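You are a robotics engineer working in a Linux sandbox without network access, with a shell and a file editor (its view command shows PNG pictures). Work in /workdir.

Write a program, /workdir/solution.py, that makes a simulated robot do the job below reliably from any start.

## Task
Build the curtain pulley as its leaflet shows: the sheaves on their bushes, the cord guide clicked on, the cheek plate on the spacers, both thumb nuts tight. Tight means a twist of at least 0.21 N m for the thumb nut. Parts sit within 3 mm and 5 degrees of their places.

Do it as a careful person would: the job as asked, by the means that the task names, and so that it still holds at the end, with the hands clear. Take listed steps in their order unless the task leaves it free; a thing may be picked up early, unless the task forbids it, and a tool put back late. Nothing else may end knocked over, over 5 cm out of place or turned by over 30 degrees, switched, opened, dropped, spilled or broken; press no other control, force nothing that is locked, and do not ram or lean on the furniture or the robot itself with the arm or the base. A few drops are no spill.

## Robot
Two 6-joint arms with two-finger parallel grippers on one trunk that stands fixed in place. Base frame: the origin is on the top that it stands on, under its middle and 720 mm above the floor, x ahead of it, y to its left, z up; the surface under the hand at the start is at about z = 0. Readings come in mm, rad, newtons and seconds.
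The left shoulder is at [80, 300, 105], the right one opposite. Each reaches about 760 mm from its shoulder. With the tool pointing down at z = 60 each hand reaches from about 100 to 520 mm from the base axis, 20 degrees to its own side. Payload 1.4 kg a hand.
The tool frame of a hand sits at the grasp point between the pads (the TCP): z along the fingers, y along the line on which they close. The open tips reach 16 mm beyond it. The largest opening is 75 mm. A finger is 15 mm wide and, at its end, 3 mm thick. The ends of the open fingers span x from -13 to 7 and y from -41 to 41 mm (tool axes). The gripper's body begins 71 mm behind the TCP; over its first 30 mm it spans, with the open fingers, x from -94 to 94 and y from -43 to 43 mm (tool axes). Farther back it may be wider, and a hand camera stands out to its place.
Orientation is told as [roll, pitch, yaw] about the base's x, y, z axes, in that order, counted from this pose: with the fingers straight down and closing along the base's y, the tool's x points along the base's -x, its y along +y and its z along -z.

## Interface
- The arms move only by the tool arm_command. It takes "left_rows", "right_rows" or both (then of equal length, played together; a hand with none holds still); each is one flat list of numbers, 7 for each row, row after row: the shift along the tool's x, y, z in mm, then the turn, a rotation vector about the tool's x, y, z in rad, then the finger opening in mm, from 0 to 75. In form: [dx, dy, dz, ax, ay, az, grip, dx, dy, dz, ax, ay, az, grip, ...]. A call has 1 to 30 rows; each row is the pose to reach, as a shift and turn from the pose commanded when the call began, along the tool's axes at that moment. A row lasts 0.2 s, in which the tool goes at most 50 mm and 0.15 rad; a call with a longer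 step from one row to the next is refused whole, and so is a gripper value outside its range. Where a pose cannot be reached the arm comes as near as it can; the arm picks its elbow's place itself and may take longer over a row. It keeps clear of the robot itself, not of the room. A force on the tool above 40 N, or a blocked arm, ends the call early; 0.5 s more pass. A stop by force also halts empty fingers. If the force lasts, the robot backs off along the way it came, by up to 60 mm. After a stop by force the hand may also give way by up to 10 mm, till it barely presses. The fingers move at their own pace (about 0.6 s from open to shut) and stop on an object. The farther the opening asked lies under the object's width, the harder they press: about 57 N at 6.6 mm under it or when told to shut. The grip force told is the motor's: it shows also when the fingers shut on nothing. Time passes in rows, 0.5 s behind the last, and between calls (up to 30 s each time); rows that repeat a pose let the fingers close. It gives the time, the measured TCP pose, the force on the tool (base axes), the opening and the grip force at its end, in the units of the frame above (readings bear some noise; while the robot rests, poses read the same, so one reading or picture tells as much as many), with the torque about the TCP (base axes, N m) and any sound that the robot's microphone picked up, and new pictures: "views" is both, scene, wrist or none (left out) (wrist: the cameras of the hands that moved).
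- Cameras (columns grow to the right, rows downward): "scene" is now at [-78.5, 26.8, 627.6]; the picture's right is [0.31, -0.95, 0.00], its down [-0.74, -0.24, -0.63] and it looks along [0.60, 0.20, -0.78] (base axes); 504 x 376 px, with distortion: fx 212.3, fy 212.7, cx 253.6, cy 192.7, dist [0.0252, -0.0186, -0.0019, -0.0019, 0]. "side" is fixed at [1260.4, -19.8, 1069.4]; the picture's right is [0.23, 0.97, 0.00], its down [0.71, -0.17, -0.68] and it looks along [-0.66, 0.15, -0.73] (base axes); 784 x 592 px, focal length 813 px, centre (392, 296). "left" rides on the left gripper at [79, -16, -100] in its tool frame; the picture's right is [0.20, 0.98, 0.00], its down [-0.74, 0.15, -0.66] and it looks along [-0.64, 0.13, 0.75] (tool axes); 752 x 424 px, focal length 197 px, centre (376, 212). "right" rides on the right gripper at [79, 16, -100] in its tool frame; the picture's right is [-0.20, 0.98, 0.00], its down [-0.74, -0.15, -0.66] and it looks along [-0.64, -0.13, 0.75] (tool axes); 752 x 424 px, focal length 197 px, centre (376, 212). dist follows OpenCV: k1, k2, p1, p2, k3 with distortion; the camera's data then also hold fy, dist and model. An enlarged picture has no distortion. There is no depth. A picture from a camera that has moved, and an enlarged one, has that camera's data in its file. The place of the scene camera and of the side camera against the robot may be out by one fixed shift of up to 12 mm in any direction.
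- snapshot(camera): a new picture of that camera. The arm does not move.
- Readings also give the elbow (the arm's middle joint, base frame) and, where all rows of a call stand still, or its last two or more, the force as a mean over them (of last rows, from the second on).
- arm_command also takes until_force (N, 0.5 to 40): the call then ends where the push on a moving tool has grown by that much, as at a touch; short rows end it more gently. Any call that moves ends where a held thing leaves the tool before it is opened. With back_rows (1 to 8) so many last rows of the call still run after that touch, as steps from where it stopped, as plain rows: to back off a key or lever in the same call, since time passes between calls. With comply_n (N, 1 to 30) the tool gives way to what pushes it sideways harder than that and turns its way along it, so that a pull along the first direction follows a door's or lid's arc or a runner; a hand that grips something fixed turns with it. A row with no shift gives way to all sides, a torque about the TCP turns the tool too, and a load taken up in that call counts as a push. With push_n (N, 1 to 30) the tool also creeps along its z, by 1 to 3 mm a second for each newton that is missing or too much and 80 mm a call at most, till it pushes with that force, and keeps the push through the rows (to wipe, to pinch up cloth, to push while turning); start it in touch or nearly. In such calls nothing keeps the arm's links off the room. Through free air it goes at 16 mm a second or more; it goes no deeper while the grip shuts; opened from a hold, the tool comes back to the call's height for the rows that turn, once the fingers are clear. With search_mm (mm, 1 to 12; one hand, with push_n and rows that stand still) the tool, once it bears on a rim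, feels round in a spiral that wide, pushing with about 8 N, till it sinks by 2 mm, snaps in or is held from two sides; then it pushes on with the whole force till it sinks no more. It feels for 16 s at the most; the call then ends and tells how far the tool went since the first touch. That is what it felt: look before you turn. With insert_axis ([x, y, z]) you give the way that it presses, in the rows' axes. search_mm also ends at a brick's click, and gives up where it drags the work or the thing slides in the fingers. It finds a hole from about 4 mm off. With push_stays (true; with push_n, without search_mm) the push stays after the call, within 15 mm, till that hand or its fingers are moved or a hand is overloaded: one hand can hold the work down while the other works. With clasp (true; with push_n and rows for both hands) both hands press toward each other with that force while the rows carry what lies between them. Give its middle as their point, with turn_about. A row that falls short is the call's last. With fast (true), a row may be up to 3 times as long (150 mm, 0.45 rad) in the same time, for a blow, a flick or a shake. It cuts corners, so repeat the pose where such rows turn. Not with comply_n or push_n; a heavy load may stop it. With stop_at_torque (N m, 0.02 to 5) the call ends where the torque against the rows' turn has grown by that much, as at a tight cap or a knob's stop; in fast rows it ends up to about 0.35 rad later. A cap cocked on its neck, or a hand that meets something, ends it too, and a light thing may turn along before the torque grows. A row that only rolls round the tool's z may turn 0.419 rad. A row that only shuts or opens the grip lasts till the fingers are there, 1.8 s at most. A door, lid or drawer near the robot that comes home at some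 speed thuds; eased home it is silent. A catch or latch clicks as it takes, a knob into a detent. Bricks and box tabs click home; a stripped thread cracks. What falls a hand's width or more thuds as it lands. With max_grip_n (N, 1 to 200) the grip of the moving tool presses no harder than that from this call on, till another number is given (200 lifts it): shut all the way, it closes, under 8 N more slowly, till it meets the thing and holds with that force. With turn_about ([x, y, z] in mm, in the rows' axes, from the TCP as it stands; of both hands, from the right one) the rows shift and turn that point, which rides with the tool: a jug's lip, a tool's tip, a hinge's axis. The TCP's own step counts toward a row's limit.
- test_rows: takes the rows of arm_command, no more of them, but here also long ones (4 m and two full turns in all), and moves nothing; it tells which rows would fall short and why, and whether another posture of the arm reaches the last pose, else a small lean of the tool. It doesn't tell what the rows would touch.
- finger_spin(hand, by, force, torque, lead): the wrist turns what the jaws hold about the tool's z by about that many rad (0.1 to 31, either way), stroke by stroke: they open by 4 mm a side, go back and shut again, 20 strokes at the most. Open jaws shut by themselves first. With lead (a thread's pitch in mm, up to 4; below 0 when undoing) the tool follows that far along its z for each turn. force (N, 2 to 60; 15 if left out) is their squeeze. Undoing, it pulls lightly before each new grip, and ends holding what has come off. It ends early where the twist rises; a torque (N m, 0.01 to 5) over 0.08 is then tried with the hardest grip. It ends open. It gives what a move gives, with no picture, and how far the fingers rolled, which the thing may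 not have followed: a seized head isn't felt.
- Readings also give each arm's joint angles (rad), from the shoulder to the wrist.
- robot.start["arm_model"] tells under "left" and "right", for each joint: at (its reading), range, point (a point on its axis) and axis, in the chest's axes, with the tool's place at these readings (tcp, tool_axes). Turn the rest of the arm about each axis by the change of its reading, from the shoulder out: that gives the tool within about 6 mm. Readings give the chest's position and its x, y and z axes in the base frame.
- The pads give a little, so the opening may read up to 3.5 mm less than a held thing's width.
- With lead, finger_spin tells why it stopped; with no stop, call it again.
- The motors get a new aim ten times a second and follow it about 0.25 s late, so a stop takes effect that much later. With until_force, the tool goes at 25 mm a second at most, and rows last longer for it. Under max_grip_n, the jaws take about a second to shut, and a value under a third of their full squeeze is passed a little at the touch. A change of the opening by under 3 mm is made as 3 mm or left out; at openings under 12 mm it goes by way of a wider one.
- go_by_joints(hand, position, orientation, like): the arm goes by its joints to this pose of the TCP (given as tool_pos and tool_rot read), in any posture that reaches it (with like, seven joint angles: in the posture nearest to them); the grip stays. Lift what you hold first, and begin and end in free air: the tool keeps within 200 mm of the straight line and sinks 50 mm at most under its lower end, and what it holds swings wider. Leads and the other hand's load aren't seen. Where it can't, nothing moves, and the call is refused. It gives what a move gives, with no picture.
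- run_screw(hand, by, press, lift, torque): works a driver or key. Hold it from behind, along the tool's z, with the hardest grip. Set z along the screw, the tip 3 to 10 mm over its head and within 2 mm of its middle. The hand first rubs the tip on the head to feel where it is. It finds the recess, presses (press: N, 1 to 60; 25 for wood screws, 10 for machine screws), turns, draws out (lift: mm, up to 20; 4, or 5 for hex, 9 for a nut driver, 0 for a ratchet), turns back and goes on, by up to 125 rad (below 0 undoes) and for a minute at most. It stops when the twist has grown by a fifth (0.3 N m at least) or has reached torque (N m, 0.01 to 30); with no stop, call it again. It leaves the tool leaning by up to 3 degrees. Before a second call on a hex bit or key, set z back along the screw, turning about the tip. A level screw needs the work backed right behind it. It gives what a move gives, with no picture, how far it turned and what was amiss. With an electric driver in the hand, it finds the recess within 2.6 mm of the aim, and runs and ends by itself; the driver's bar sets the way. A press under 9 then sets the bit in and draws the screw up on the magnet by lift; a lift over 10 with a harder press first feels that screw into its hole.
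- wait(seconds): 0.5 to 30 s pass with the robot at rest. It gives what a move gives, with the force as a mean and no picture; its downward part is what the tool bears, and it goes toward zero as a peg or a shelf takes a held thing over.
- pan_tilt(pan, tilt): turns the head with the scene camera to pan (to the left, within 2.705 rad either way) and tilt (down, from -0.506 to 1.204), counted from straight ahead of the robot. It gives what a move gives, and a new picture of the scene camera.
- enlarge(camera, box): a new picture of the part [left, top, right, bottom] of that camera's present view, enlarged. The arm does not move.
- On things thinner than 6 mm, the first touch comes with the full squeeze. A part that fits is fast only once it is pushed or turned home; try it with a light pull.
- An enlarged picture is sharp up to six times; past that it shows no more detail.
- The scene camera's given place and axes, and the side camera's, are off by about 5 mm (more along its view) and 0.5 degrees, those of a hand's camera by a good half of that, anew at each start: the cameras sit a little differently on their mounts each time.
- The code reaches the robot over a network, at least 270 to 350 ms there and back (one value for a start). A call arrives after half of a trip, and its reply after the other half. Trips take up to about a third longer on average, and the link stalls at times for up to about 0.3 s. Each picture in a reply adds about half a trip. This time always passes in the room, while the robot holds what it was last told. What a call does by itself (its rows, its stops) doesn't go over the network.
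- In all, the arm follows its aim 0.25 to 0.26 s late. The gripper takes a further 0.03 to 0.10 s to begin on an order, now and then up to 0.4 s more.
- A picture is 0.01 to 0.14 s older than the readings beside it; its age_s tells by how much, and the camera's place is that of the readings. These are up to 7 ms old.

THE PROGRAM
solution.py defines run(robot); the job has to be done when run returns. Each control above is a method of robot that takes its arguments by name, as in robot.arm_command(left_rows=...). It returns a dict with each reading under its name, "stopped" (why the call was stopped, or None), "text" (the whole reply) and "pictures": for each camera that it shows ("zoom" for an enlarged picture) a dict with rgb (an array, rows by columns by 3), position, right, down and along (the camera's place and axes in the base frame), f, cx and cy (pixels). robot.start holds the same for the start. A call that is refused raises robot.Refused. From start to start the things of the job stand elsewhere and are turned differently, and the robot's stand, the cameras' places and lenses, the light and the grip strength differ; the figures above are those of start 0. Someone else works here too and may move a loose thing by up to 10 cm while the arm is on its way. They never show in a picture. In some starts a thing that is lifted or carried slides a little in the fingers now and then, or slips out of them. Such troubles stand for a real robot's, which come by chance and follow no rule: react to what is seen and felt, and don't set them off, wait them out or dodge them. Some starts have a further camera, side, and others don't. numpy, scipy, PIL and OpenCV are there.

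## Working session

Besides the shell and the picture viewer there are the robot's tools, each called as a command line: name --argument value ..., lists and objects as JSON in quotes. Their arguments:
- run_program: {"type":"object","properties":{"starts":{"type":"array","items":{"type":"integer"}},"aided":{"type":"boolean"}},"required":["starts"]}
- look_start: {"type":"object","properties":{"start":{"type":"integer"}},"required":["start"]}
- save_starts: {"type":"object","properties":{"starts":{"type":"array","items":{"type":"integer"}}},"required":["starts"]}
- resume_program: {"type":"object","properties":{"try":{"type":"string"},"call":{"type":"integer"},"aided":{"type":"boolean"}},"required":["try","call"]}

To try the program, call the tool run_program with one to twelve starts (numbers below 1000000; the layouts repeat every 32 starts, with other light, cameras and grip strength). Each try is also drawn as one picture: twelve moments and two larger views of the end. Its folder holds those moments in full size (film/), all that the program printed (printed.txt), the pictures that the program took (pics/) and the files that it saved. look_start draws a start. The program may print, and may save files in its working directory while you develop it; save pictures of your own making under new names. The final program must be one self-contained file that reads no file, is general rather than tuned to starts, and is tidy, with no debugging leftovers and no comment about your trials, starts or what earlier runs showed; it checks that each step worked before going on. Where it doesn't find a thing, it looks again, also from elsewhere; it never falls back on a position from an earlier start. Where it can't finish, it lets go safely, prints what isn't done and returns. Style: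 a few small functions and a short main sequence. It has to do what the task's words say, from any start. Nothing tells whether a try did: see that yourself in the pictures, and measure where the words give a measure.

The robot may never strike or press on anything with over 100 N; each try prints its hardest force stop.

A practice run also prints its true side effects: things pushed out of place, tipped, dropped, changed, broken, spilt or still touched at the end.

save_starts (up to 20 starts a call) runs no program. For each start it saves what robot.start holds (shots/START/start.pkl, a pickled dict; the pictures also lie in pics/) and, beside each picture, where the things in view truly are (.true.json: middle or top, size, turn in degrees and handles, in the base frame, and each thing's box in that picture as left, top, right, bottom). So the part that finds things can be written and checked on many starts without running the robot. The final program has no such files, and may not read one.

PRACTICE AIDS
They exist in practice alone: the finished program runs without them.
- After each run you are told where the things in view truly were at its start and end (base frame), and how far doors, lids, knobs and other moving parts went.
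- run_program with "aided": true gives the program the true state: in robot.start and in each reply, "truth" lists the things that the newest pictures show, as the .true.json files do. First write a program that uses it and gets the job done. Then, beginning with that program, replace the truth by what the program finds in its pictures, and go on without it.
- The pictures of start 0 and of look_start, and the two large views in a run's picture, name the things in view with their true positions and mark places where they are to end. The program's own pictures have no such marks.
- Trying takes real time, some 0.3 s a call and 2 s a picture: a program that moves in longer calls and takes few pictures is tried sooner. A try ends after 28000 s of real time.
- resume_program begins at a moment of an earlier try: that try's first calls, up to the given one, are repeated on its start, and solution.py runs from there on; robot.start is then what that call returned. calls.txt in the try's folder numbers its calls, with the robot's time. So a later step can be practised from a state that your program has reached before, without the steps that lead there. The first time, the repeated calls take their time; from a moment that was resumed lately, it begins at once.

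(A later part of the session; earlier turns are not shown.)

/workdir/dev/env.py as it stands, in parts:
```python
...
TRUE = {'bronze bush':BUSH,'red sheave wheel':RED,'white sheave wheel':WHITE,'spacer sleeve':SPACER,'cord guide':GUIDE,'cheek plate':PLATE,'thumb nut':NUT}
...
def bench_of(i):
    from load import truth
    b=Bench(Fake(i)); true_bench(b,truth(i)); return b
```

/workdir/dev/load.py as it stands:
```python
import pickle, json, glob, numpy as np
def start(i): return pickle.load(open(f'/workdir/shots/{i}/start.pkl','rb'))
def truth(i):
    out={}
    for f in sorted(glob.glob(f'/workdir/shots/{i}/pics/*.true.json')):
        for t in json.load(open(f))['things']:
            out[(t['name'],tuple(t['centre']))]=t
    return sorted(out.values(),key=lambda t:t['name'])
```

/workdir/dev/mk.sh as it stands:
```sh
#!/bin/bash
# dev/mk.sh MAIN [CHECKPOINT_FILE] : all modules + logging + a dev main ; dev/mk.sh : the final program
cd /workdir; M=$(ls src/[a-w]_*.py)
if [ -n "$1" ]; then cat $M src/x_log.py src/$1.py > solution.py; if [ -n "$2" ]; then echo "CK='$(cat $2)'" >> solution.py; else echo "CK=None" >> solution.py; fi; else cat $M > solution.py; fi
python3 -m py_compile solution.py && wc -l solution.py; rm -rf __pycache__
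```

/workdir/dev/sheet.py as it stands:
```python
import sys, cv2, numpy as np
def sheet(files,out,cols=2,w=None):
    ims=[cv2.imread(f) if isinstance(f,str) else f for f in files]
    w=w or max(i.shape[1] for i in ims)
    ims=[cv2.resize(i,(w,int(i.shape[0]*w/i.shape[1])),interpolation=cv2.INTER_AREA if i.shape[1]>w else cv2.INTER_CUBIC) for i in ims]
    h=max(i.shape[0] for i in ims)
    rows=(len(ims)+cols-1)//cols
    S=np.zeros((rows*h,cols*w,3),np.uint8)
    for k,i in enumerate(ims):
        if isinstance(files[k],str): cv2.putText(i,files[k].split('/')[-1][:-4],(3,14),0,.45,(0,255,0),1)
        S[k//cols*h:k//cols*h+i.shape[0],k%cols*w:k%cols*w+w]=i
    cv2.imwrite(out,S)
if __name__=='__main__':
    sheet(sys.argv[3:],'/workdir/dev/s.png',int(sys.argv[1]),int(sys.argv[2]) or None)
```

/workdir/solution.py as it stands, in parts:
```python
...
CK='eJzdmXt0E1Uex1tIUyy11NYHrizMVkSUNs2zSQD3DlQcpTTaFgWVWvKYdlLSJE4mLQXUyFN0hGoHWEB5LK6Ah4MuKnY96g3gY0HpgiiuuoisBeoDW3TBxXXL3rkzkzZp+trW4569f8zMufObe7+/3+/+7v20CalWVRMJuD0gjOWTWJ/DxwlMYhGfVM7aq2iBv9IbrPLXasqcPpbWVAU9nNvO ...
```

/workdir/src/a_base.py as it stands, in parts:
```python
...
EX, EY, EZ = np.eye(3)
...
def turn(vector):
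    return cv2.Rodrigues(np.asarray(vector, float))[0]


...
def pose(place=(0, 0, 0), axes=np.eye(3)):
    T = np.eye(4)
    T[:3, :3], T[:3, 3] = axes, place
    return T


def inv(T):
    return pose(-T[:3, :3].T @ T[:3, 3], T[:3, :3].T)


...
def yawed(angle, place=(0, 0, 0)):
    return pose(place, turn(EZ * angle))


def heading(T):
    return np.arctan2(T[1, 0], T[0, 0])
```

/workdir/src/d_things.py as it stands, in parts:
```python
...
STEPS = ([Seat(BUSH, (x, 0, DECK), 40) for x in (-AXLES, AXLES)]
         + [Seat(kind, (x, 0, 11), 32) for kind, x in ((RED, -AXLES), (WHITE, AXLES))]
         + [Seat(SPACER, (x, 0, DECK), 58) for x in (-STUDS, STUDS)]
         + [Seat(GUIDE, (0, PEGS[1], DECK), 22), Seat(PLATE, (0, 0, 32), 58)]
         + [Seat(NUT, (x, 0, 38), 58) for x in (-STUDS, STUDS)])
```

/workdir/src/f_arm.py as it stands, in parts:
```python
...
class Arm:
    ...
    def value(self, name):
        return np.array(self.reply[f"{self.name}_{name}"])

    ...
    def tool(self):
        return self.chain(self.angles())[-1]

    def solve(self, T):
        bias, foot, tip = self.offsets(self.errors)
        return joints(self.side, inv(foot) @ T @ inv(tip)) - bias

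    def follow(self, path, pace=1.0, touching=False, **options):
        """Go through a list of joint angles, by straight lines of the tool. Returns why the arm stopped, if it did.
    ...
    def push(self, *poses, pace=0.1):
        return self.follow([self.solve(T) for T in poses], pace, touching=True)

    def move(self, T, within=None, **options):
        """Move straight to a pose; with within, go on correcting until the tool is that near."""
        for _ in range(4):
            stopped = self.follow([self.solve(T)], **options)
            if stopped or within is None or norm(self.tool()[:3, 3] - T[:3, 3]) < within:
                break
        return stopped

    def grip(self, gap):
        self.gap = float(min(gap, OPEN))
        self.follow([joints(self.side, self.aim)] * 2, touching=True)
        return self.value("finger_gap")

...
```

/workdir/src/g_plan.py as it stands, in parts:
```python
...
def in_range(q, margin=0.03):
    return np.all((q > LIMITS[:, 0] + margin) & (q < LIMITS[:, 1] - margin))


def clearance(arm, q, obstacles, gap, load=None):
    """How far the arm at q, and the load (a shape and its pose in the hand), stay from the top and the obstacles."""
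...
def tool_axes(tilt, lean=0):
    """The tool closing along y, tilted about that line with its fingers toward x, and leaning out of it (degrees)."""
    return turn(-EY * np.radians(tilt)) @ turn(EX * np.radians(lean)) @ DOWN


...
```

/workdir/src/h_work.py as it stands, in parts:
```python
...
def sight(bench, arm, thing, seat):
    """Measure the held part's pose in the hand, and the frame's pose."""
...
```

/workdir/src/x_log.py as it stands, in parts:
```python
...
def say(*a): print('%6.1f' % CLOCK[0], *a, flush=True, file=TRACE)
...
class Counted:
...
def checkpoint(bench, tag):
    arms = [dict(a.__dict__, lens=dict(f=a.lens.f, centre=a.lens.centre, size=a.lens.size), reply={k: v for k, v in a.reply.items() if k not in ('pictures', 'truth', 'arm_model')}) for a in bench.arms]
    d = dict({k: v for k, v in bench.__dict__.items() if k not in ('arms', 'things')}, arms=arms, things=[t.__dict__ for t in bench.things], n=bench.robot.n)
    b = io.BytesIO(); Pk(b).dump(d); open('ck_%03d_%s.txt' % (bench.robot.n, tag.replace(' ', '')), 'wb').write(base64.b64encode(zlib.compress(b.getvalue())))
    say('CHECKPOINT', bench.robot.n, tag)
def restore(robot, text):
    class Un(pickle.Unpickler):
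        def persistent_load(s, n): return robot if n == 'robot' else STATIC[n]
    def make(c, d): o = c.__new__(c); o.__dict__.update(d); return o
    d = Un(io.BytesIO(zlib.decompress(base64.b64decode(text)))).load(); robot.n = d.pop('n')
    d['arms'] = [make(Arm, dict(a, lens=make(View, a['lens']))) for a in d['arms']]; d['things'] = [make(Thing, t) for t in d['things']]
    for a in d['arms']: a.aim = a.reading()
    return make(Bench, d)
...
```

View /workdir/dev/s.png

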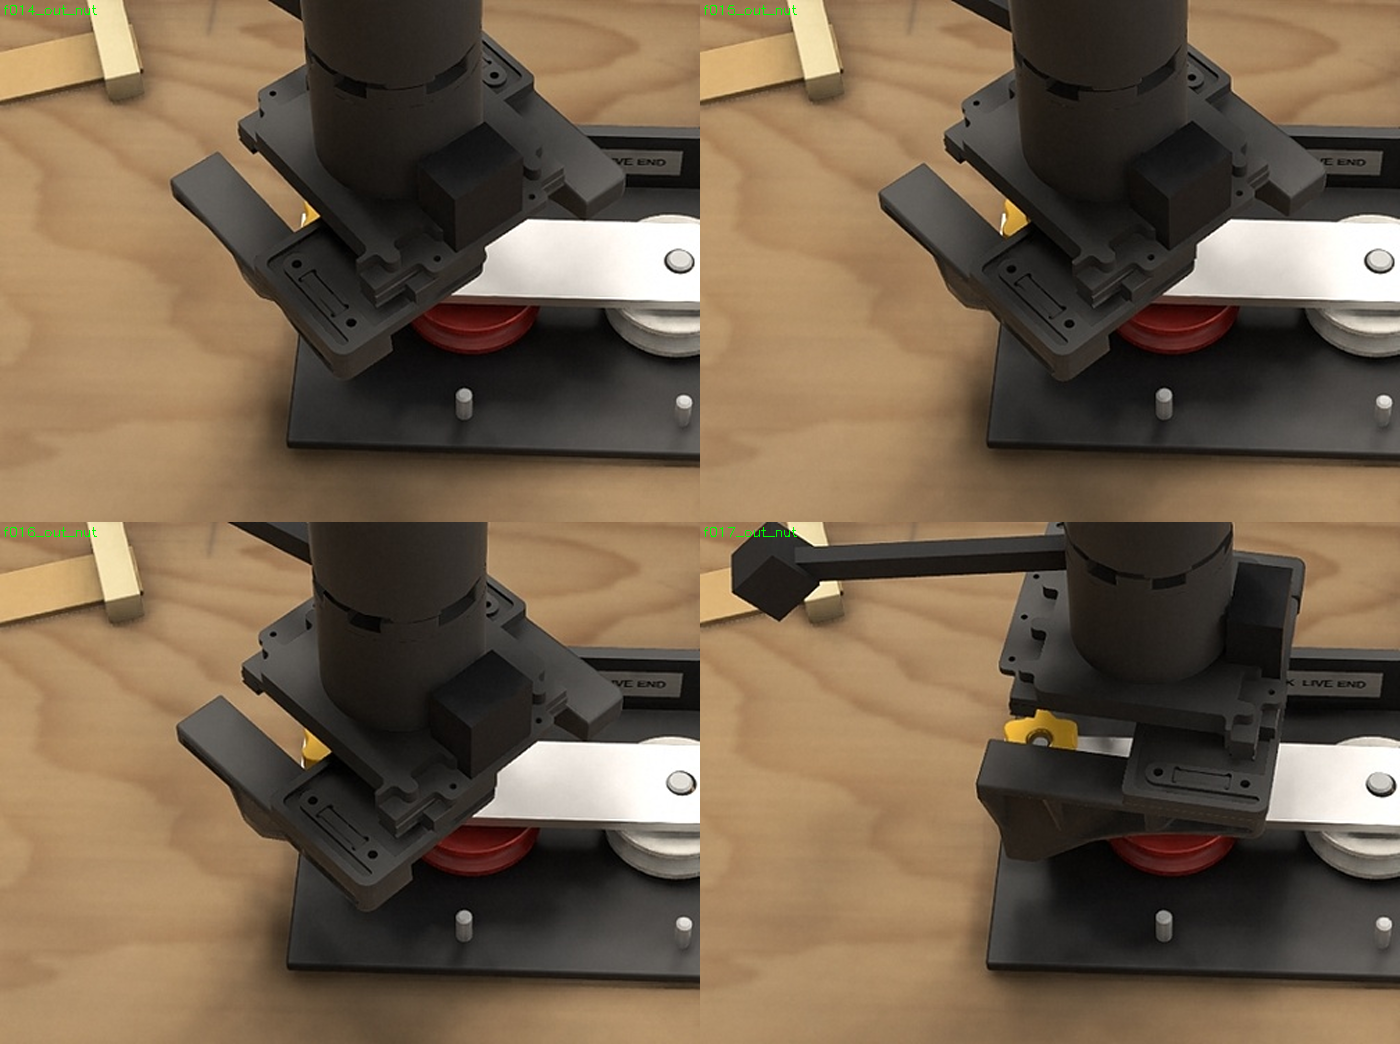

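```bash
cd /workdir && python3 dev/sheet.py 2 752 runs/025_start1/f001* runs/025_start1/f005* runs/025_start1/f011* runs/025_start1/f013*; grep " fit " runs/025_start1/trace.txt
```

```text
 519.5    fit thumb nut [1] 0.85 [-2.51  0.81  1.46 -0.15  0.21 28.65]
 534.3    fit thumb nut [2] 0.82 [-0.33 -0.   -0.54  0.32  0.65  0.08]
 534.3    fit frame [3, 4] 0.89 [-0.62  0.27 -0.92 -0.02  0.07  0.09]
 539.7    fit thumb nut [5] 0.83 [ 0.04  0.02 -0.06  0.09 -0.04  0.08]
 539.7    fit frame [6, 7] 0.89 [-0.17 -0.05 -0.39 -0.14  0.01  0.04]
 542.5    fit thumb nut [8] 0.83 [-0.02  0.01  0.04  0.05 -0.04  0.04]
 542.5    fit frame [9, 10] 0.88 [-0.78  0.32 -0.16 -0.23 -0.05  0.17]
 545.5    fit thumb nut [11] 0.82 [-0.    0.02  0.01  0.05 -0.03  0.05]
 545.5    fit frame [12, 13] 0.95 [-0.76  0.54 -0.88 -0.13  0.08  0.1 ]
```

View /workdir/dev/s.png

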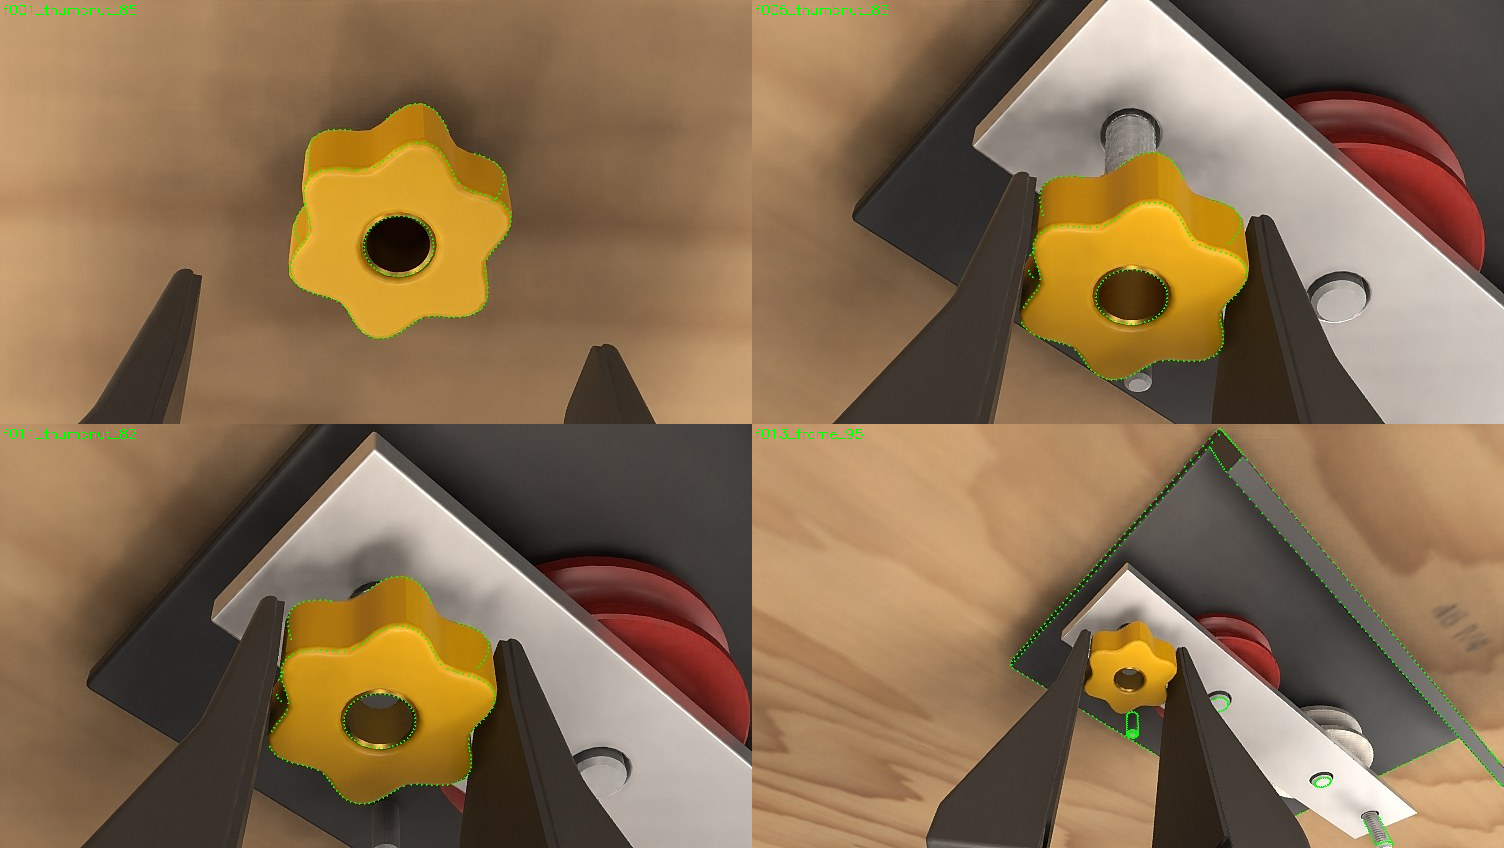

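```bash
cd /workdir && cat > src/x_t3.py <<'EOF'
def run(robot):
    robot=Counted(robot); bench=restore(robot,CK); arm=bench.arms[0]; seat=STEPS[8]
    thing=[t for t in bench.things if t.seat is seat][0]; thing.seat=None
    def seen(tag):
        F=sight(bench,arm,thing,seat); D=inv(F@pose(seat.place))@arm.tool()@arm.load[1]
        say(tag,'seen',D[:3,3].round(2),'yaw %.1f'%np.degrees(heading(D)),'tilt',np.degrees(D[:2,2]).round(1),'F',arm.value('contact_force'),'T',arm.value('ft_torque'),'gap',arm.value('finger_gap')); return F@pose(seat.place),D
    def nut():
        t=[x for x in robot.snapshot(camera=arm.name)['truth'] if 'nut' in x['name'] and x['centre'][2]>20 or 'frame' in x['name']]; say('   truth',[(x['centre'],x['yaw'],x['tilt']) for x in t])
    S,D=seen('start'); H=inv(arm.load[1]); a0=heading(D)
    for z in (5,1,-3):
        arm.push(S@yawed(a0,(0,0,z))@H); S,D=seen('down'); nut()
    z=D[2,3]; arm.push(arm.tool())
    angles=[a for a in a0+np.arange(-7,7,.1) if in_range(arm.solve(S@yawed(a,(0,0,z))@H),.1) and abs(a-a0-1)<2.6]; say(a0,angles,arm.solve(S@yawed(a0,(0,0,z))@H))
    for k in range(16):
        a1=a0+np.pi
        arm.grip(45)
        arm.follow([arm.solve(S@yawed(a,(0,0,z+1))@H) for a in np.linspace(a0,a1,25)[1:]],pace=1.0)
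        arm.move(S@yawed(a1,(0,0,z))@H,1.0)
        arm.grip(0); t0=arm.value('ft_torque')
        tq=[]
        for part in np.array_split(np.linspace(a1,a0,25)[1:],3):
            r=arm.follow([arm.solve(S@yawed(a,(0,0,z-4))@H) for a in part],touching=True,stop_at_torque=0.3); tq.append(arm.value('ft_torque')[2])
            if r: break
        say('stroke',k,t0,tq,r); S,D=seen('after'); z=D[2,3]; nut()
        if r: break
    arm.grip(45); nut(); checkpoint(bench,'nutdown')
EOF
dev/mk.sh x_t3 runs/025_start1/ck_352_nuton.txt
```

```text
1049 solution.py
```

resume_program --try "025_start1" --call 352 --aided true

```text
start 1: the program crashed; ended at 737 s after 113 calls; force stops 0; side effects: cp nut1 is still touched; picture: runs/026_start1/film.png
truly, at the start (base frame, mm): bronze bush middle [400.0, -181.0, 12.0], turned -150.0 degrees; red sheave wheel middle [491.0, -238.0, 9.0], turned -179.0 degrees; spacer sleeve middle [252.0, 368.0, 12.0], turned 77.0 degrees; bronze bush middle [208.0, -73.0, 12.0], turned -90.0 degrees; white sheave wheel middle [329.0, 215.0, 9.0], turned -19.0 degrees; spacer sleeve middle [256.0, 43.0, 12.0], turned 79.0 degrees; cheek plate middle [473.0, 244.0, 19.0], turned -71.0 degrees; thumb nut middle [311.0, 296.0, 9.0], turned 111.0 degrees; thumb nut middle [496.0, -115.0, 9.0], turned 20.0 degrees; cord guide middle [246.0, -288.0, 9.0], turned 141.0 degrees; batten rest middle [473.0, 244.0, 8.0], turned -71.0 degrees; pulley frame middle [359.0, -30.0, 29.0], turned -90.0 degrees; curtain pulley leaflet middle [640.0, 9.0, 133.0], turned -90.0 degrees
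truly, at the end (base frame, mm): red sheave wheel middle [360.0, 11.0, 21.0], turned -120.0 degrees; white sheave wheel middle [360.0, -70.0, 22.0], turned -60.0 degrees; cheek plate middle [360.0, -30.0, 35.0], turned -90.0 degrees; thumb nut middle [360.0, 62.0, 49.0], turned 159.0 degrees; thumb nut middle [496.0, -115.0, 9.0], turned 20.0 degrees; cord guide middle [246.0, -288.0, 9.0], turned 141.0 degrees; pulley frame middle [359.0, -30.0, 29.0], turned -90.0 degrees; batten rest middle [473.0, 244.0, 8.0], turned -71.0 degrees; curtain pulley leaflet middle [640.0, 9.0, 133.0], turned -90.0 degrees
Traceback (most recent call last):
  File "solution.py", line 1046, in run
    say('stroke',k,t0,tq,r); S,D=seen('after'); z=D[2,3]; nut()
                                 ~~~~^^^^^^^^^
  File "solution.py", line 1027, in seen
    F=sight(bench,arm,thing,seat); D=inv(F@pose(seat.place))@arm.tool()@arm.load[1]
  File "solution.py", line 854, in sight
    raise Failure(f"the {kind.name} is not seen in the hand")
<run_path>.Failure: the thumb nut is not seen in the hand
```

```bash
cd /workdir && d=$(ls -d runs/*/ | tail -1); grep -v " fit \|   move" $d/trace.txt | sed 's/np.float64//g; s/  */ /g' | cut -c1-220; tail -5 $d/printed.txt
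```

```text
 0.0 start seen [-0.68 0.76 9.79] yaw -59.6 tilt [-0.5 -0.7] F [ 0.3 0.4 -0.2] T [0. 0.01 0. ] gap 29.8
 549.6 push [362.7 63.7 61.5] off [-0. 0.9 3.2] [-0.3 -0.1 0.2] F [-1.2 0.8 2.7]
 549.6 down seen [-0.51 0.47 7.95] yaw -59.5 tilt [-0.3 -0.1] F [-1.2 0.8 2.7] T [-0.08 -0.11 0.04] gap 29.8
 549.6 truth [([360.0, 62.0, 54.0], -30.0, 0), ([359.0, -30.0, 29.0], -90.0, 0)]
 552.4 push [362.2 63.9 57.7] off [0.2 0.3 7.1] [-0.5 -0.2 -0. ] F [ 1.2 -2.8 5.3]
 552.4 down seen [-0.56 0.47 8.39] yaw -59.5 tilt [-0.3 -0.3] F [ 1.2 -2.8 5.3] T [0.25 0.23 0.01] gap 29.8
 552.4 truth [([360.0, 62.0, 54.0], -30.0, 0), ([359.0, -30.0, 29.0], -90.0, 0)]
 555.1 push [362. 63.6 53.3] off [ 0.1 0.2 11. ] [-0.3 -0.5 -0. ] F [ 1.4 -0.7 7.6]
 555.1 down seen [-0.57 0.51 8.36] yaw -59.5 tilt [-0.2 -0.4] F [ 1.4 -0.7 7.6] T [ 0.01 0.1 -0.02] gap 29.8
 555.1 truth [([360.0, 62.0, 54.0], -30.0, 0), ([359.0, -30.0, 29.0], -90.0, 0)]
 558.3 push [362.1 63.8 64.3] off [0.5 0.7 0.4] [-0. -0. 0.1] F [-0.6 0.2 0.1]
 558.3 -1.0404235498387053 [(-1.0404235498387302), (-0.9404235498387306), (-0.8404235498387309), (-0.7404235498387313), (-0.6404235498387316), (-0.540423549838732), (-0.44042354983873233), (-0.3404235498387327), (-0.2404
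 567.9 grip 30.0 52.9
 575.6 stroke 0 [ 0.07 0.06 -0.02] [(0.06), (0.04), (0.08)] None
 575.6 after seen [-0.64 0.52 7.94] yaw -59.7 tilt [ 0. -0.5] F [ 3.7 -2.2 1.2] T [0.03 0.15 0.08] gap 30.0
 575.6 truth [([360.0, 62.0, 54.0], 150.0, 0), ([359.0, -30.0, 29.0], -90.0, 0)]
 588.1 grip 29.8 53.0
 595.5 stroke 1 [-0.2 -0.09 0.03] [(0.06), (0.05), (0.05)] None
 595.5 after seen [-0.62 0.54 7.02] yaw -59.1 tilt [ 0. -0.4] F [ 2.9 -1. 2. ] T [0.11 0.24 0.05] gap 29.8
 595.5 truth [([360.0, 62.0, 53.0], -29.0, 0), ([359.0, -30.0, 29.0], -90.0, 0)]
 607.9 grip 29.8 53.4
 615.3 stroke 2 [-0.03 0.01 0. ] [(0.04), (0.07), (0.03)] None
 615.3 after seen [-0.66 0.55 6.49] yaw -58.1 tilt [-0. -0.3] F [ 2.1 -1.3 2.3] T [0.04 0.21 0.03] gap 29.8
 615.3 truth [([360.0, 62.0, 53.0], 152.0, 0), ([359.0, -30.0, 29.0], -90.0, 0)]
 626.6 grip 30.0 53.0
 634.0 stroke 3 [0.01 0.03 0.04] [(0.05), (0.05), (0.06)] None
 634.0 after seen [-0.61 0.52 5.9 ] yaw -58.6 tilt [-0.1 -0.4] F [ 2. -2.3 2.1] T [0.11 0.28 0.06] gap 29.8
 634.0 truth [([360.0, 62.0, 52.0], -29.0, 0), ([359.0, -30.0, 29.0], -90.0, 0)]
 646.4 grip 30.0 53.0
 654.0 stroke 4 [ 0.25 0.24 -0.03] [(0.08), (0.02), (0.04)] None
 654.0 after seen [-0.66 0.58 5.26] yaw -57.9 tilt [ 0.1 -0.4] F [ 0.9 -0.5 0.6] T [-0.22 0.07 0.04] gap 29.8
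 654.0 truth [([360.0, 62.0, 51.0], 152.0, 0), ([359.0, -30.0, 29.0], -90.0, 0)]
 665.5 grip 29.8 52.8
 672.8 stroke 5 [-0.12 -0.08 0.02] [(0.05), (0.07), (0.03)] None
 672.8 after seen [-1.4 1.13 5.96] yaw -57.2 tilt [ 0.5 -0.3] F [ 1.1 -1.8 3.2] T [-0.1 0.05 0.03] gap 29.8
 672.8 truth [([360.0, 62.0, 51.0], -25.0, 0), ([359.0, -30.0, 29.0], -90.0, 0)]
 687.3 grip 29.8 53.1
 694.7 stroke 6 [-0.04 0. -0.02] [(0.04), (0.06), (0.07)] None
 694.7 after seen [-1.71 1.43 5.74] yaw -57.3 tilt [0.5 0.2] F [ 1.2 -1. 3.1] T [-0.06 0.15 0.07] gap 29.5
 694.7 truth [([360.0, 62.0, 50.0], 156.0, 0), ([359.0, -30.0, 29.0], -90.0, 0)]
 709.6 grip 29.8 52.8
 717.0 stroke 7 [ 0.02 0. -0.01] [(0.05), (0.04), (0.03)] None
 717.0 after seen [-1.66 1.08 4.32] yaw -56.2 tilt [1.1 0.4] F [ 1.2 -0.1 2.4] T [-0.07 0.09 0.03] gap 29.8
 717.0 truth [([360.0, 62.0, 49.0], -23.0, 0), ([359.0, -30.0, 29.0], -90.0, 0)]
 728.3 grip 29.8 53.3
 735.9 stroke 8 [ 0.04 0.02 -0.04] [(0.05), (0.04), (0.02)] None
  File "solution.py", line 1027, in seen
    F=sight(bench,arm,thing,seat); D=inv(F@pose(seat.place))@arm.tool()@arm.load[1]
  File "solution.py", line 854, in sight
    raise Failure(f"the {kind.name} is not seen in the hand")
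<run_path>.Failure: the thumb nut is not seen in the hand
```

```bash
cd /workdir && cat > src/x_t3.py <<'EOF'
def run(robot):
    robot=Counted(robot); bench=restore(robot,CK); arm=bench.arms[0]; seat=STEPS[8]
    thing=[t for t in bench.things if t.seat is seat][0]; thing.seat=None
    def seen(tag):
        F=sight(bench,arm,thing,seat); D=inv(F@pose(seat.place))@arm.tool()@arm.load[1]
        say(tag,'seen',D[:3,3].round(2),'yaw %.1f'%np.degrees(heading(D)),'tilt',np.degrees(D[:2,2]).round(1),'F',arm.value('contact_force'),'T',arm.value('ft_torque'),'gap',arm.value('finger_gap')); return F@pose(seat.place),D
    def nut():
        t=[x for x in robot.snapshot(camera=arm.name)['truth'] if 'nut' in x['name'] and x['centre'][2]>20 or 'frame' in x['name']]; return [(x['centre'],x['yaw'],x['tilt']) for x in t]
    S,D=seen('start'); H=inv(arm.load[1]); a0=heading(D)
    arm.push(S@yawed(a0,(0,0,4))@H); S,D=seen('down')
    z=7; arm.push(arm.tool())
    for k in range(16):
        a1=a0+3.4
        arm.grip(40)
        arm.follow([arm.solve(S@yawed(a,(0,0,z+1))@H) for a in np.linspace(a0,a1,10)[1:]],fast=True,pace=3)
        arm.move(S@yawed(a1,(0,0,z))@H,1.5)
        g=arm.grip(0)
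        r=arm.follow([arm.solve(S@yawed(a,(0,0,z-(3 if k<2 else 1)))@H) for a in np.linspace(a1,a0,27)[1:]],touching=True,stop_at_torque=0.15)
        say('stroke',k,g,r,arm.value('ft_torque'),arm.value('contact_force'),arm.tool()[:3,3],nut()); z=max(z-3.4*1.25/6.28,0)
        if r: break
    checkpoint(bench,'snug')
    N=inv(S)@arm.tool()@inv(H); a=heading(N); say('a',a,a0)
    arm.grip(40); arm.move(S@yawed(a0+1.7,(0,0,1))@H,1.5); arm.grip(0); a=a0+1.7
    for k in range(24):
        a-=0.05
        arm.follow([arm.solve(S@yawed(a,(0,0,1))@H)]*4,touching=True)
        say('tight %.2f'%(heading(inv(S)@arm.tool()@inv(H))-a0-1.7),'%.2f'%(a-a0-1.7),arm.value('ft_torque'),arm.value('contact_force'),nut())
    arm.grip(45); say(nut())
EOF
dev/mk.sh x_t3 runs/025_start1/ck_352_nuton.txt
```

```text
1051 solution.py
```

resume_program --try "025_start1" --call 352 --aided true

```text
start 1: the program ran to its end; ended at 770 s after 134 calls; force stops 0; side effects: none; picture: runs/027_start1/film.png
truly, at the start (base frame, mm): bronze bush middle [400.0, -181.0, 12.0], turned -150.0 degrees; red sheave wheel middle [491.0, -238.0, 9.0], turned -179.0 degrees; spacer sleeve middle [252.0, 368.0, 12.0], turned 77.0 degrees; bronze bush middle [208.0, -73.0, 12.0], turned -90.0 degrees; white sheave wheel middle [329.0, 215.0, 9.0], turned -19.0 degrees; spacer sleeve middle [256.0, 43.0, 12.0], turned 79.0 degrees; cheek plate middle [473.0, 244.0, 19.0], turned -71.0 degrees; thumb nut middle [311.0, 296.0, 9.0], turned 111.0 degrees; thumb nut middle [496.0, -115.0, 9.0], turned 20.0 degrees; cord guide middle [246.0, -288.0, 9.0], turned 141.0 degrees; batten rest middle [473.0, 244.0, 8.0], turned -71.0 degrees; pulley frame middle [359.0, -30.0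, 29.0], turned -90.0 degrees; curtain pulley leaflet middle [640.0, 9.0, 133.0], turned -90.0 degrees
truly, at the end (base frame, mm): red sheave wheel middle [360.0, 11.0, 21.0], turned -120.0 degrees; spacer sleeve middle [360.0, 62.0, 20.0], turned 120.0 degrees; white sheave wheel middle [360.0, -70.0, 22.0], turned -60.0 degrees; cheek plate middle [360.0, -30.0, 35.0], turned -90.0 degrees; thumb nut middle [360.0, 62.0, 47.0], turned -65.0 degrees; thumb nut middle [496.0, -115.0, 9.0], turned 20.0 degrees; cord guide middle [246.0, -288.0, 9.0], turned 141.0 degrees; pulley frame middle [359.0, -30.0, 29.0], turned -90.0 degrees; batten rest middle [473.0, 244.0, 8.0], turned -71.0 degrees; curtain pulley leaflet middle [640.0, 9.0, 133.0], turned -90.0 degrees
```

```bash
cd /workdir && d=$(ls -d runs/*/ | tail -1); grep -v " fit \|   move\| grip" $d/trace.txt | sed 's/np.float64//g; s/  */ /g; s/\.0,/,/g; s/\.0\]/]/g' | cut -c1-220; tail -5 $d/printed.txt
```

```text
 0.0 start seen [-0.68 0.75 9.8 ] yaw -59.6 tilt [-0.5 -0.6] F [ 0.3 0.4 -0.2] T [0. 0.01 0. ] gap 29.8
 549.6 push [362.7 63.7 60.5] off [0.4 0.9 4.4] [-0.3 -0.3 0.1] F [-0.1 -0.3 2.6]
 549.6 down seen [-0.51 0.46 7.93] yaw -59.6 tilt [-0.3 -0.1] F [-0.1 -0.3 2.6] T [-0.06 -0.05 -0.01] gap 29.8
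 551.9 push [363.1 64.6 64.9] off [-1. -1.1 0.4] [-0.1 -0.1 -0.1] F [ 1.7 -2.6 2.8]
 564.7 stroke 0 29.0 None [-0.14 0.05 -0.02] [ 2.6 -1.2 1.9] [361.98 63.81 62.03] [([360, 62, 54], 136, 0), ([359, -30, 29], -90, 0)]
 581.0 stroke 1 29.8 None [-0.13 0.05 0.02] [ 0.6 -0.4 2.9] [360.86 62.88 63.19] [([360, 62, 53], -58, 0), ([359, -30, 29], -90, 0)]
 594.4 stroke 2 29.2 None [-0.41 -0.37 0.03] [-1.1 1.3 -0.2] [362.38 64.63 61.52] [([360, 62, 52], 107, 0), ([359, -30, 29], -90, 0)]
 607.4 stroke 3 29.8 None [0.16 0.18 0.08] [ 2. -2.5 0. ] [361.39 63.1 61.38] [([360, 62, 52], -87, 0), ([359, -30, 29], -90, 0)]
 620.7 stroke 4 29.2 None [-0.47 -0.32 0.05] [-0.8 -0.2 0.8] [362. 64.05 59.92] [([360, 62, 51], 78, 0), ([359, -30, 29], -90, 0)]
 633.9 stroke 5 29.8 None [-0.27 0. 0.01] [-0.4 -0.1 0.1] [361.7 63.54 60.21] [([360, 62, 50], -116, 0), ([359, -30, 29], -90, 0)]
 647.0 stroke 6 29.5 None [0.12 0.22 0.07] [ 2. -3.3 1.8] [361.6 63.13 60.28] [([360, 62, 50], 48, 0), ([359, -30, 29], -90, 0)]
 660.4 stroke 7 29.8 None [0.26 0.28 0.01] [ 3.9 -4.1 1.2] [361.59 63.16 58.92] [([360, 62, 49], -146, 0), ([359, -30, 29], -90, 0)]
 673.6 stroke 8 29.2 None [-0.34 -0.09 0.05] [ 1.4 -1.5 0.8] [361.72 63.79 56.93] [([360, 62, 48], 18, 0), ([359, -30, 29], -90, 0)]
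 686.9 stroke 9 29.8 None [-0.1 0.08 0.02] [ 2.1 -0.9 0.9] [361.4 62.97 58.08] [([360, 62, 48], -175, 0), ([359, -30, 29], -90, 0)]
 700.1 stroke 10 29.2 None [-0.46 -0.32 0.06] [-4.4 1.5 -0.3] [362.13 64.32 55.92] [([360, 62, 47], -12, 0), ([359, -30, 29], -90, 0)]
 709.3 STOPPED stopped in row 4 (left hand): the torque grew by the amount asked; the commanded pose is now the measured one
 709.3 stroke 11 29.8 stopped in row 4 (left hand): the torque grew by the amount asked; the commanded pose is now the measured one [-0.1 -0.04 -0.04] [ 1. -0.2 0.9] [357.53 62.1 57.92] [([360, 62, 47], -31, 0), ([359, -
 709.3 CHECKPOINT 433 snug
 709.3 a 2.0320910353630586 -1.040378910215519
 717.6 tight -0.02 -0.05 [-0.03 0.07 0.16] [ 0.2 -0.5 1. ] [([360, 62, 47], -32, 0), ([359, -30, 29], -90, 0)]
 719.8 tight -0.06 -0.10 [-0.02 0.12 0.2 ] [-0.4 -0.3 -0.4] [([360, 62, 47], -35, 0), ([359, -30, 29], -90, 0)]
 721.9 tight -0.11 -0.15 [-0.04 0.14 0.28] [-0.9 -0.9 -0.1] [([360, 62, 47], -38, 0), ([359, -30, 29], -90, 0)]
 724.1 tight -0.15 -0.20 [ 0.02 -0.17 0.25] [ 0.4 -0.4 0.3] [([360, 62, 47], -40, 0), ([359, -30, 29], -90, 0)]
 726.3 tight -0.19 -0.25 [ 0.11 -0.49 0.34] [-1.6 -0.5 0.4] [([360, 62, 47], -42, 0), ([359, -30, 29], -90, 0)]
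 728.4 tight -0.24 -0.30 [-0.02 -0.2 0.38] [-1.3 -0.2 -0.5] [([360, 62, 47], -45, 0), ([359, -30, 29], -90, 0)]
 730.6 tight -0.29 -0.35 [ 0.12 -0.55 0.41] [-1.5 -0.6 -0.8] [([360, 62, 47], -48, 0), ([359, -30, 29], -90, 0)]
 732.8 tight -0.33 -0.40 [ 0.14 -0.47 0.46] [-0.6 -1.4 0.2] [([360, 62, 47], -50, 0), ([359, -30, 29], -90, 0)]
 735.0 tight -0.38 -0.45 [0.07 0.15 0.56] [ 1.4 -1.6 1.2] [([360, 62, 47], -52, 0), ([359, -30, 29], -90, 0)]
 737.1 tight -0.42 -0.50 [ 0.01 -0.51 0.55] [-0.6 -1. 0.2] [([360, 62, 47], -55, 0), ([359, -30, 29], -90, 0)]
 739.3 tight -0.47 -0.55 [0.14 0.06 0.64] [ 0.6 -2. 1.8] [([360, 62, 47], -57, 0), ([359, -30, 29], -90, 0)]
 741.5 tight -0.52 -0.60 [ 0.02 -0.4 0.58] [-2.7 -0.4 0.5] [([360, 62, 47], -58, 0), ([359, -30, 29], -90, 0)]
 743.7 tight -0.57 -0.65 [ 0.05 -0.29 0.52] [-1.9 -0.8 0.4] [([360, 62, 47], -59, 0), ([359, -30, 29], -90, 0)]
 745.9 tight -0.63 -0.70 [ 0.03 -0.4 0.51] [-1.3 0. -0.1] [([360, 62, 47], -59, 0), ([359, -30, 29], -90, 0)]
 748.0 tight -0.68 -0.75 [-0.02 -0.43 0.4 ] [-1.8 -1.2 0.1] [([360, 62, 47], -60, 0), ([359, -30, 29], -90, 0)]
 750.2 tight -0.74 -0.80 [-0.02 -0.24 0.39] [-1.3 -0.2 0.4] [([360, 62, 47], -60, 0), ([359, -30, 29], -90, 0)]
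 752.3 tight -0.80 -0.85 [-0.02 -0.28 0.31] [-1.8 -0.7 1.1] [([360, 62, 47], -60, 0), ([359, -30, 29], -90, 0)]
 754.5 tight -0.86 -0.90 [ 0.02 -0.03 0.24] [-2.1 -0.7 0.4] [([360, 62, 47], -60, 0), ([359, -30, 29], -90, 0)]
 756.6 tight -0.90 -0.95 [ 0.04 -0.38 0.34] [-1.1 -1.2 -0.3] [([360, 62, 47], -60, 0), ([359, -30, 29], -90, 0)]
 758.8 tight -0.93 -1.00 [ 0.05 -0.01 0.46] [ 0. -2.5 1.1] [([360, 62, 47], -61, 0), ([359, -30, 29], -90, 0)]
 760.9 tight -0.97 -1.05 [-0.11 -0.41 0.56] [-1.4 -1.9 -0.4] [([360, 62, 47], -61, 0), ([359, -30, 29], -90, 0)]
 763.1 tight -1.01 -1.10 [0.25 0.26 0.67] [ 3.9 -5. 1.6] [([360, 62, 47], -63, 0), ([359, -30, 29], -90, 0)]
 765.3 tight -1.06 -1.15 [-0.26 -0.46 0.66] [-1.5 -1.7 0. ] [([360, 62, 47], -63, 0), ([359, -30, 29], -90, 0)]
 767.5 tight -1.12 -1.20 [-0.31 -0.41 0.63] [-1.8 -0.6 -0.7] [([360, 62, 47], -64, 0), ([359, -30, 29], -90, 0)]
 769.5 [([360, 62, 47], -65, 0), ([359, -30, 29], -90, 0)]
```

```bash
cd /workdir
cd dev && cat > t_reach.py <<'EOF'
from env import *
from load import truth
for i in range(32):
    out=[]
    for t in truth(i):
        if t['name'] in TRUE:
            c=np.array(t['centre']); r=min(np.hypot(c[0]-60,c[1]-s*300) for s in (1,-1))
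            if r>560: out.append('%s %.0f'%(t['name'],r)+(' rel %.0f'%((t['yaw']-np.degrees(np.arctan2(c[1]-300*np.sign(c[1]),c[0]-60))+90)%180-90) if 'plate' in t['name'] or 'guide' in t['name'] else ''))
    if out: print(i,out)
b=bench_of(1); arm=b.arms[0]
for roll in (0,30,60,90):
  for tilt in (30,40,45,48,52,56,60,70):
    best=None
    for r in range(800,400,-2):
        R=tool_axes(tilt)@turn(EZ*np.radians(roll)); T=pose(np.array([60+r,300,16])-R@(0,0,10),R); q=arm.solve(T)
        if in_range(q): best=(r,round(clearance(arm,q,[],30),1)); break
    print(roll,tilt,best,end=' | ')
  print()
print(b.robot.start['arm_model']['left'])
EOF
python3 t_reach.py
```

```text
0 ['cheek plate 606 rel 48']
2 ['cheek plate 564 rel 38']
3 ['bronze bush 614', 'cheek plate 704 rel -15', 'spacer sleeve 690']
9 ['spacer sleeve 698']
12 ['cheek plate 590 rel 28']
22 ['spacer sleeve 665']
31 ['thumb nut 637']
0 30 (600, np.float64(19.2)) | 0 40 (644, np.float64(19.0)) | 0 45 (666, np.float64(18.9)) | 0 48 (678, np.float64(11.9)) | 0 52 (694, np.float64(2.5)) | 0 56 (710, np.float64(-7.0)) | 0 60 (724, np.float64(-16.4)) | 0 70 (754, np.float64(-39.6)) | 
30 30 (604, np.float64(15.3)) | 30 40 (650, np.float64(13.9)) | 30 45 (672, np.float64(13.4)) | 30 48 (684, np.float64(13.1)) | 30 52 (700, np.float64(4.5)) | 30 56 (714, np.float64(-4.8)) | 30 60 (728, np.float64(-14.2)) | 30 70 (756, np.float64(-37.2)) | 
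60 30 (620, np.float64(12.9)) | 60 40 (664, np.float64(10.9)) | 60 45 (684, np.float64(10.1)) | 60 48 (696, np.float64(9.7)) | 60 52 (710, np.float64(9.1)) | 60 56 (724, np.float64(8.7)) | 60 60 (736, np.float64(5.8)) | 60 70 (760, np.float64(-15.5)) | 
90 30 (642, np.float64(12.8)) | 90 40 (684, np.float64(10.8)) | 90 45 (702, np.float64(9.9)) | 90 48 (712, np.float64(9.5)) | 90 52 (726, np.float64(8.9)) | 90 56 (738, np.float64(8.4)) | 90 60 (748, np.float64(7.5)) | 90 70 (768, np.float64(-0.1)) | 
{'at': [0.00611, 0.45152, 0.0, 1.28509, 1.43065, 1.56748, 0.00576], 'range': [[-2.58309, 3.01942], [-1.53589, 2.05949], [0.0, 0.0], [0.03491, 3.05433], [-1.53589, 1.53589], [0.03491, 3.10669], [-2.05949, 2.05949]], 'point': [[60.0, 300.0, -40.9], [80.0, 299.9, 0.0], [80.0, 299.9, 0.0], [195.2, 299.2, 237.6], [446.7, 297.6, 256.3], [484.3, 297.4, 181.3], [443.9, 297.6, 147.0]], 'axis': [[0.0, 0.0, -1.0], [0.006, 1.0, 0.0], [0.0, 0.0, 0.0], [0.006, 1.0, 0.0], [0.006, 1.0, 0.0], [0.9997, -0.006, -0.0258], [0.0258, 0.0032, 0.9997]], 'slides': [False, False, False, False, False, False, False], 'tcp': [396.6, 297.2, 17.2], 'tool_axes': [[-0.9997, 0.0003, 0.0258], [0.0002, 1.0, -0.0032], [-0.0258, -0.0032, -0.9997]]}
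```

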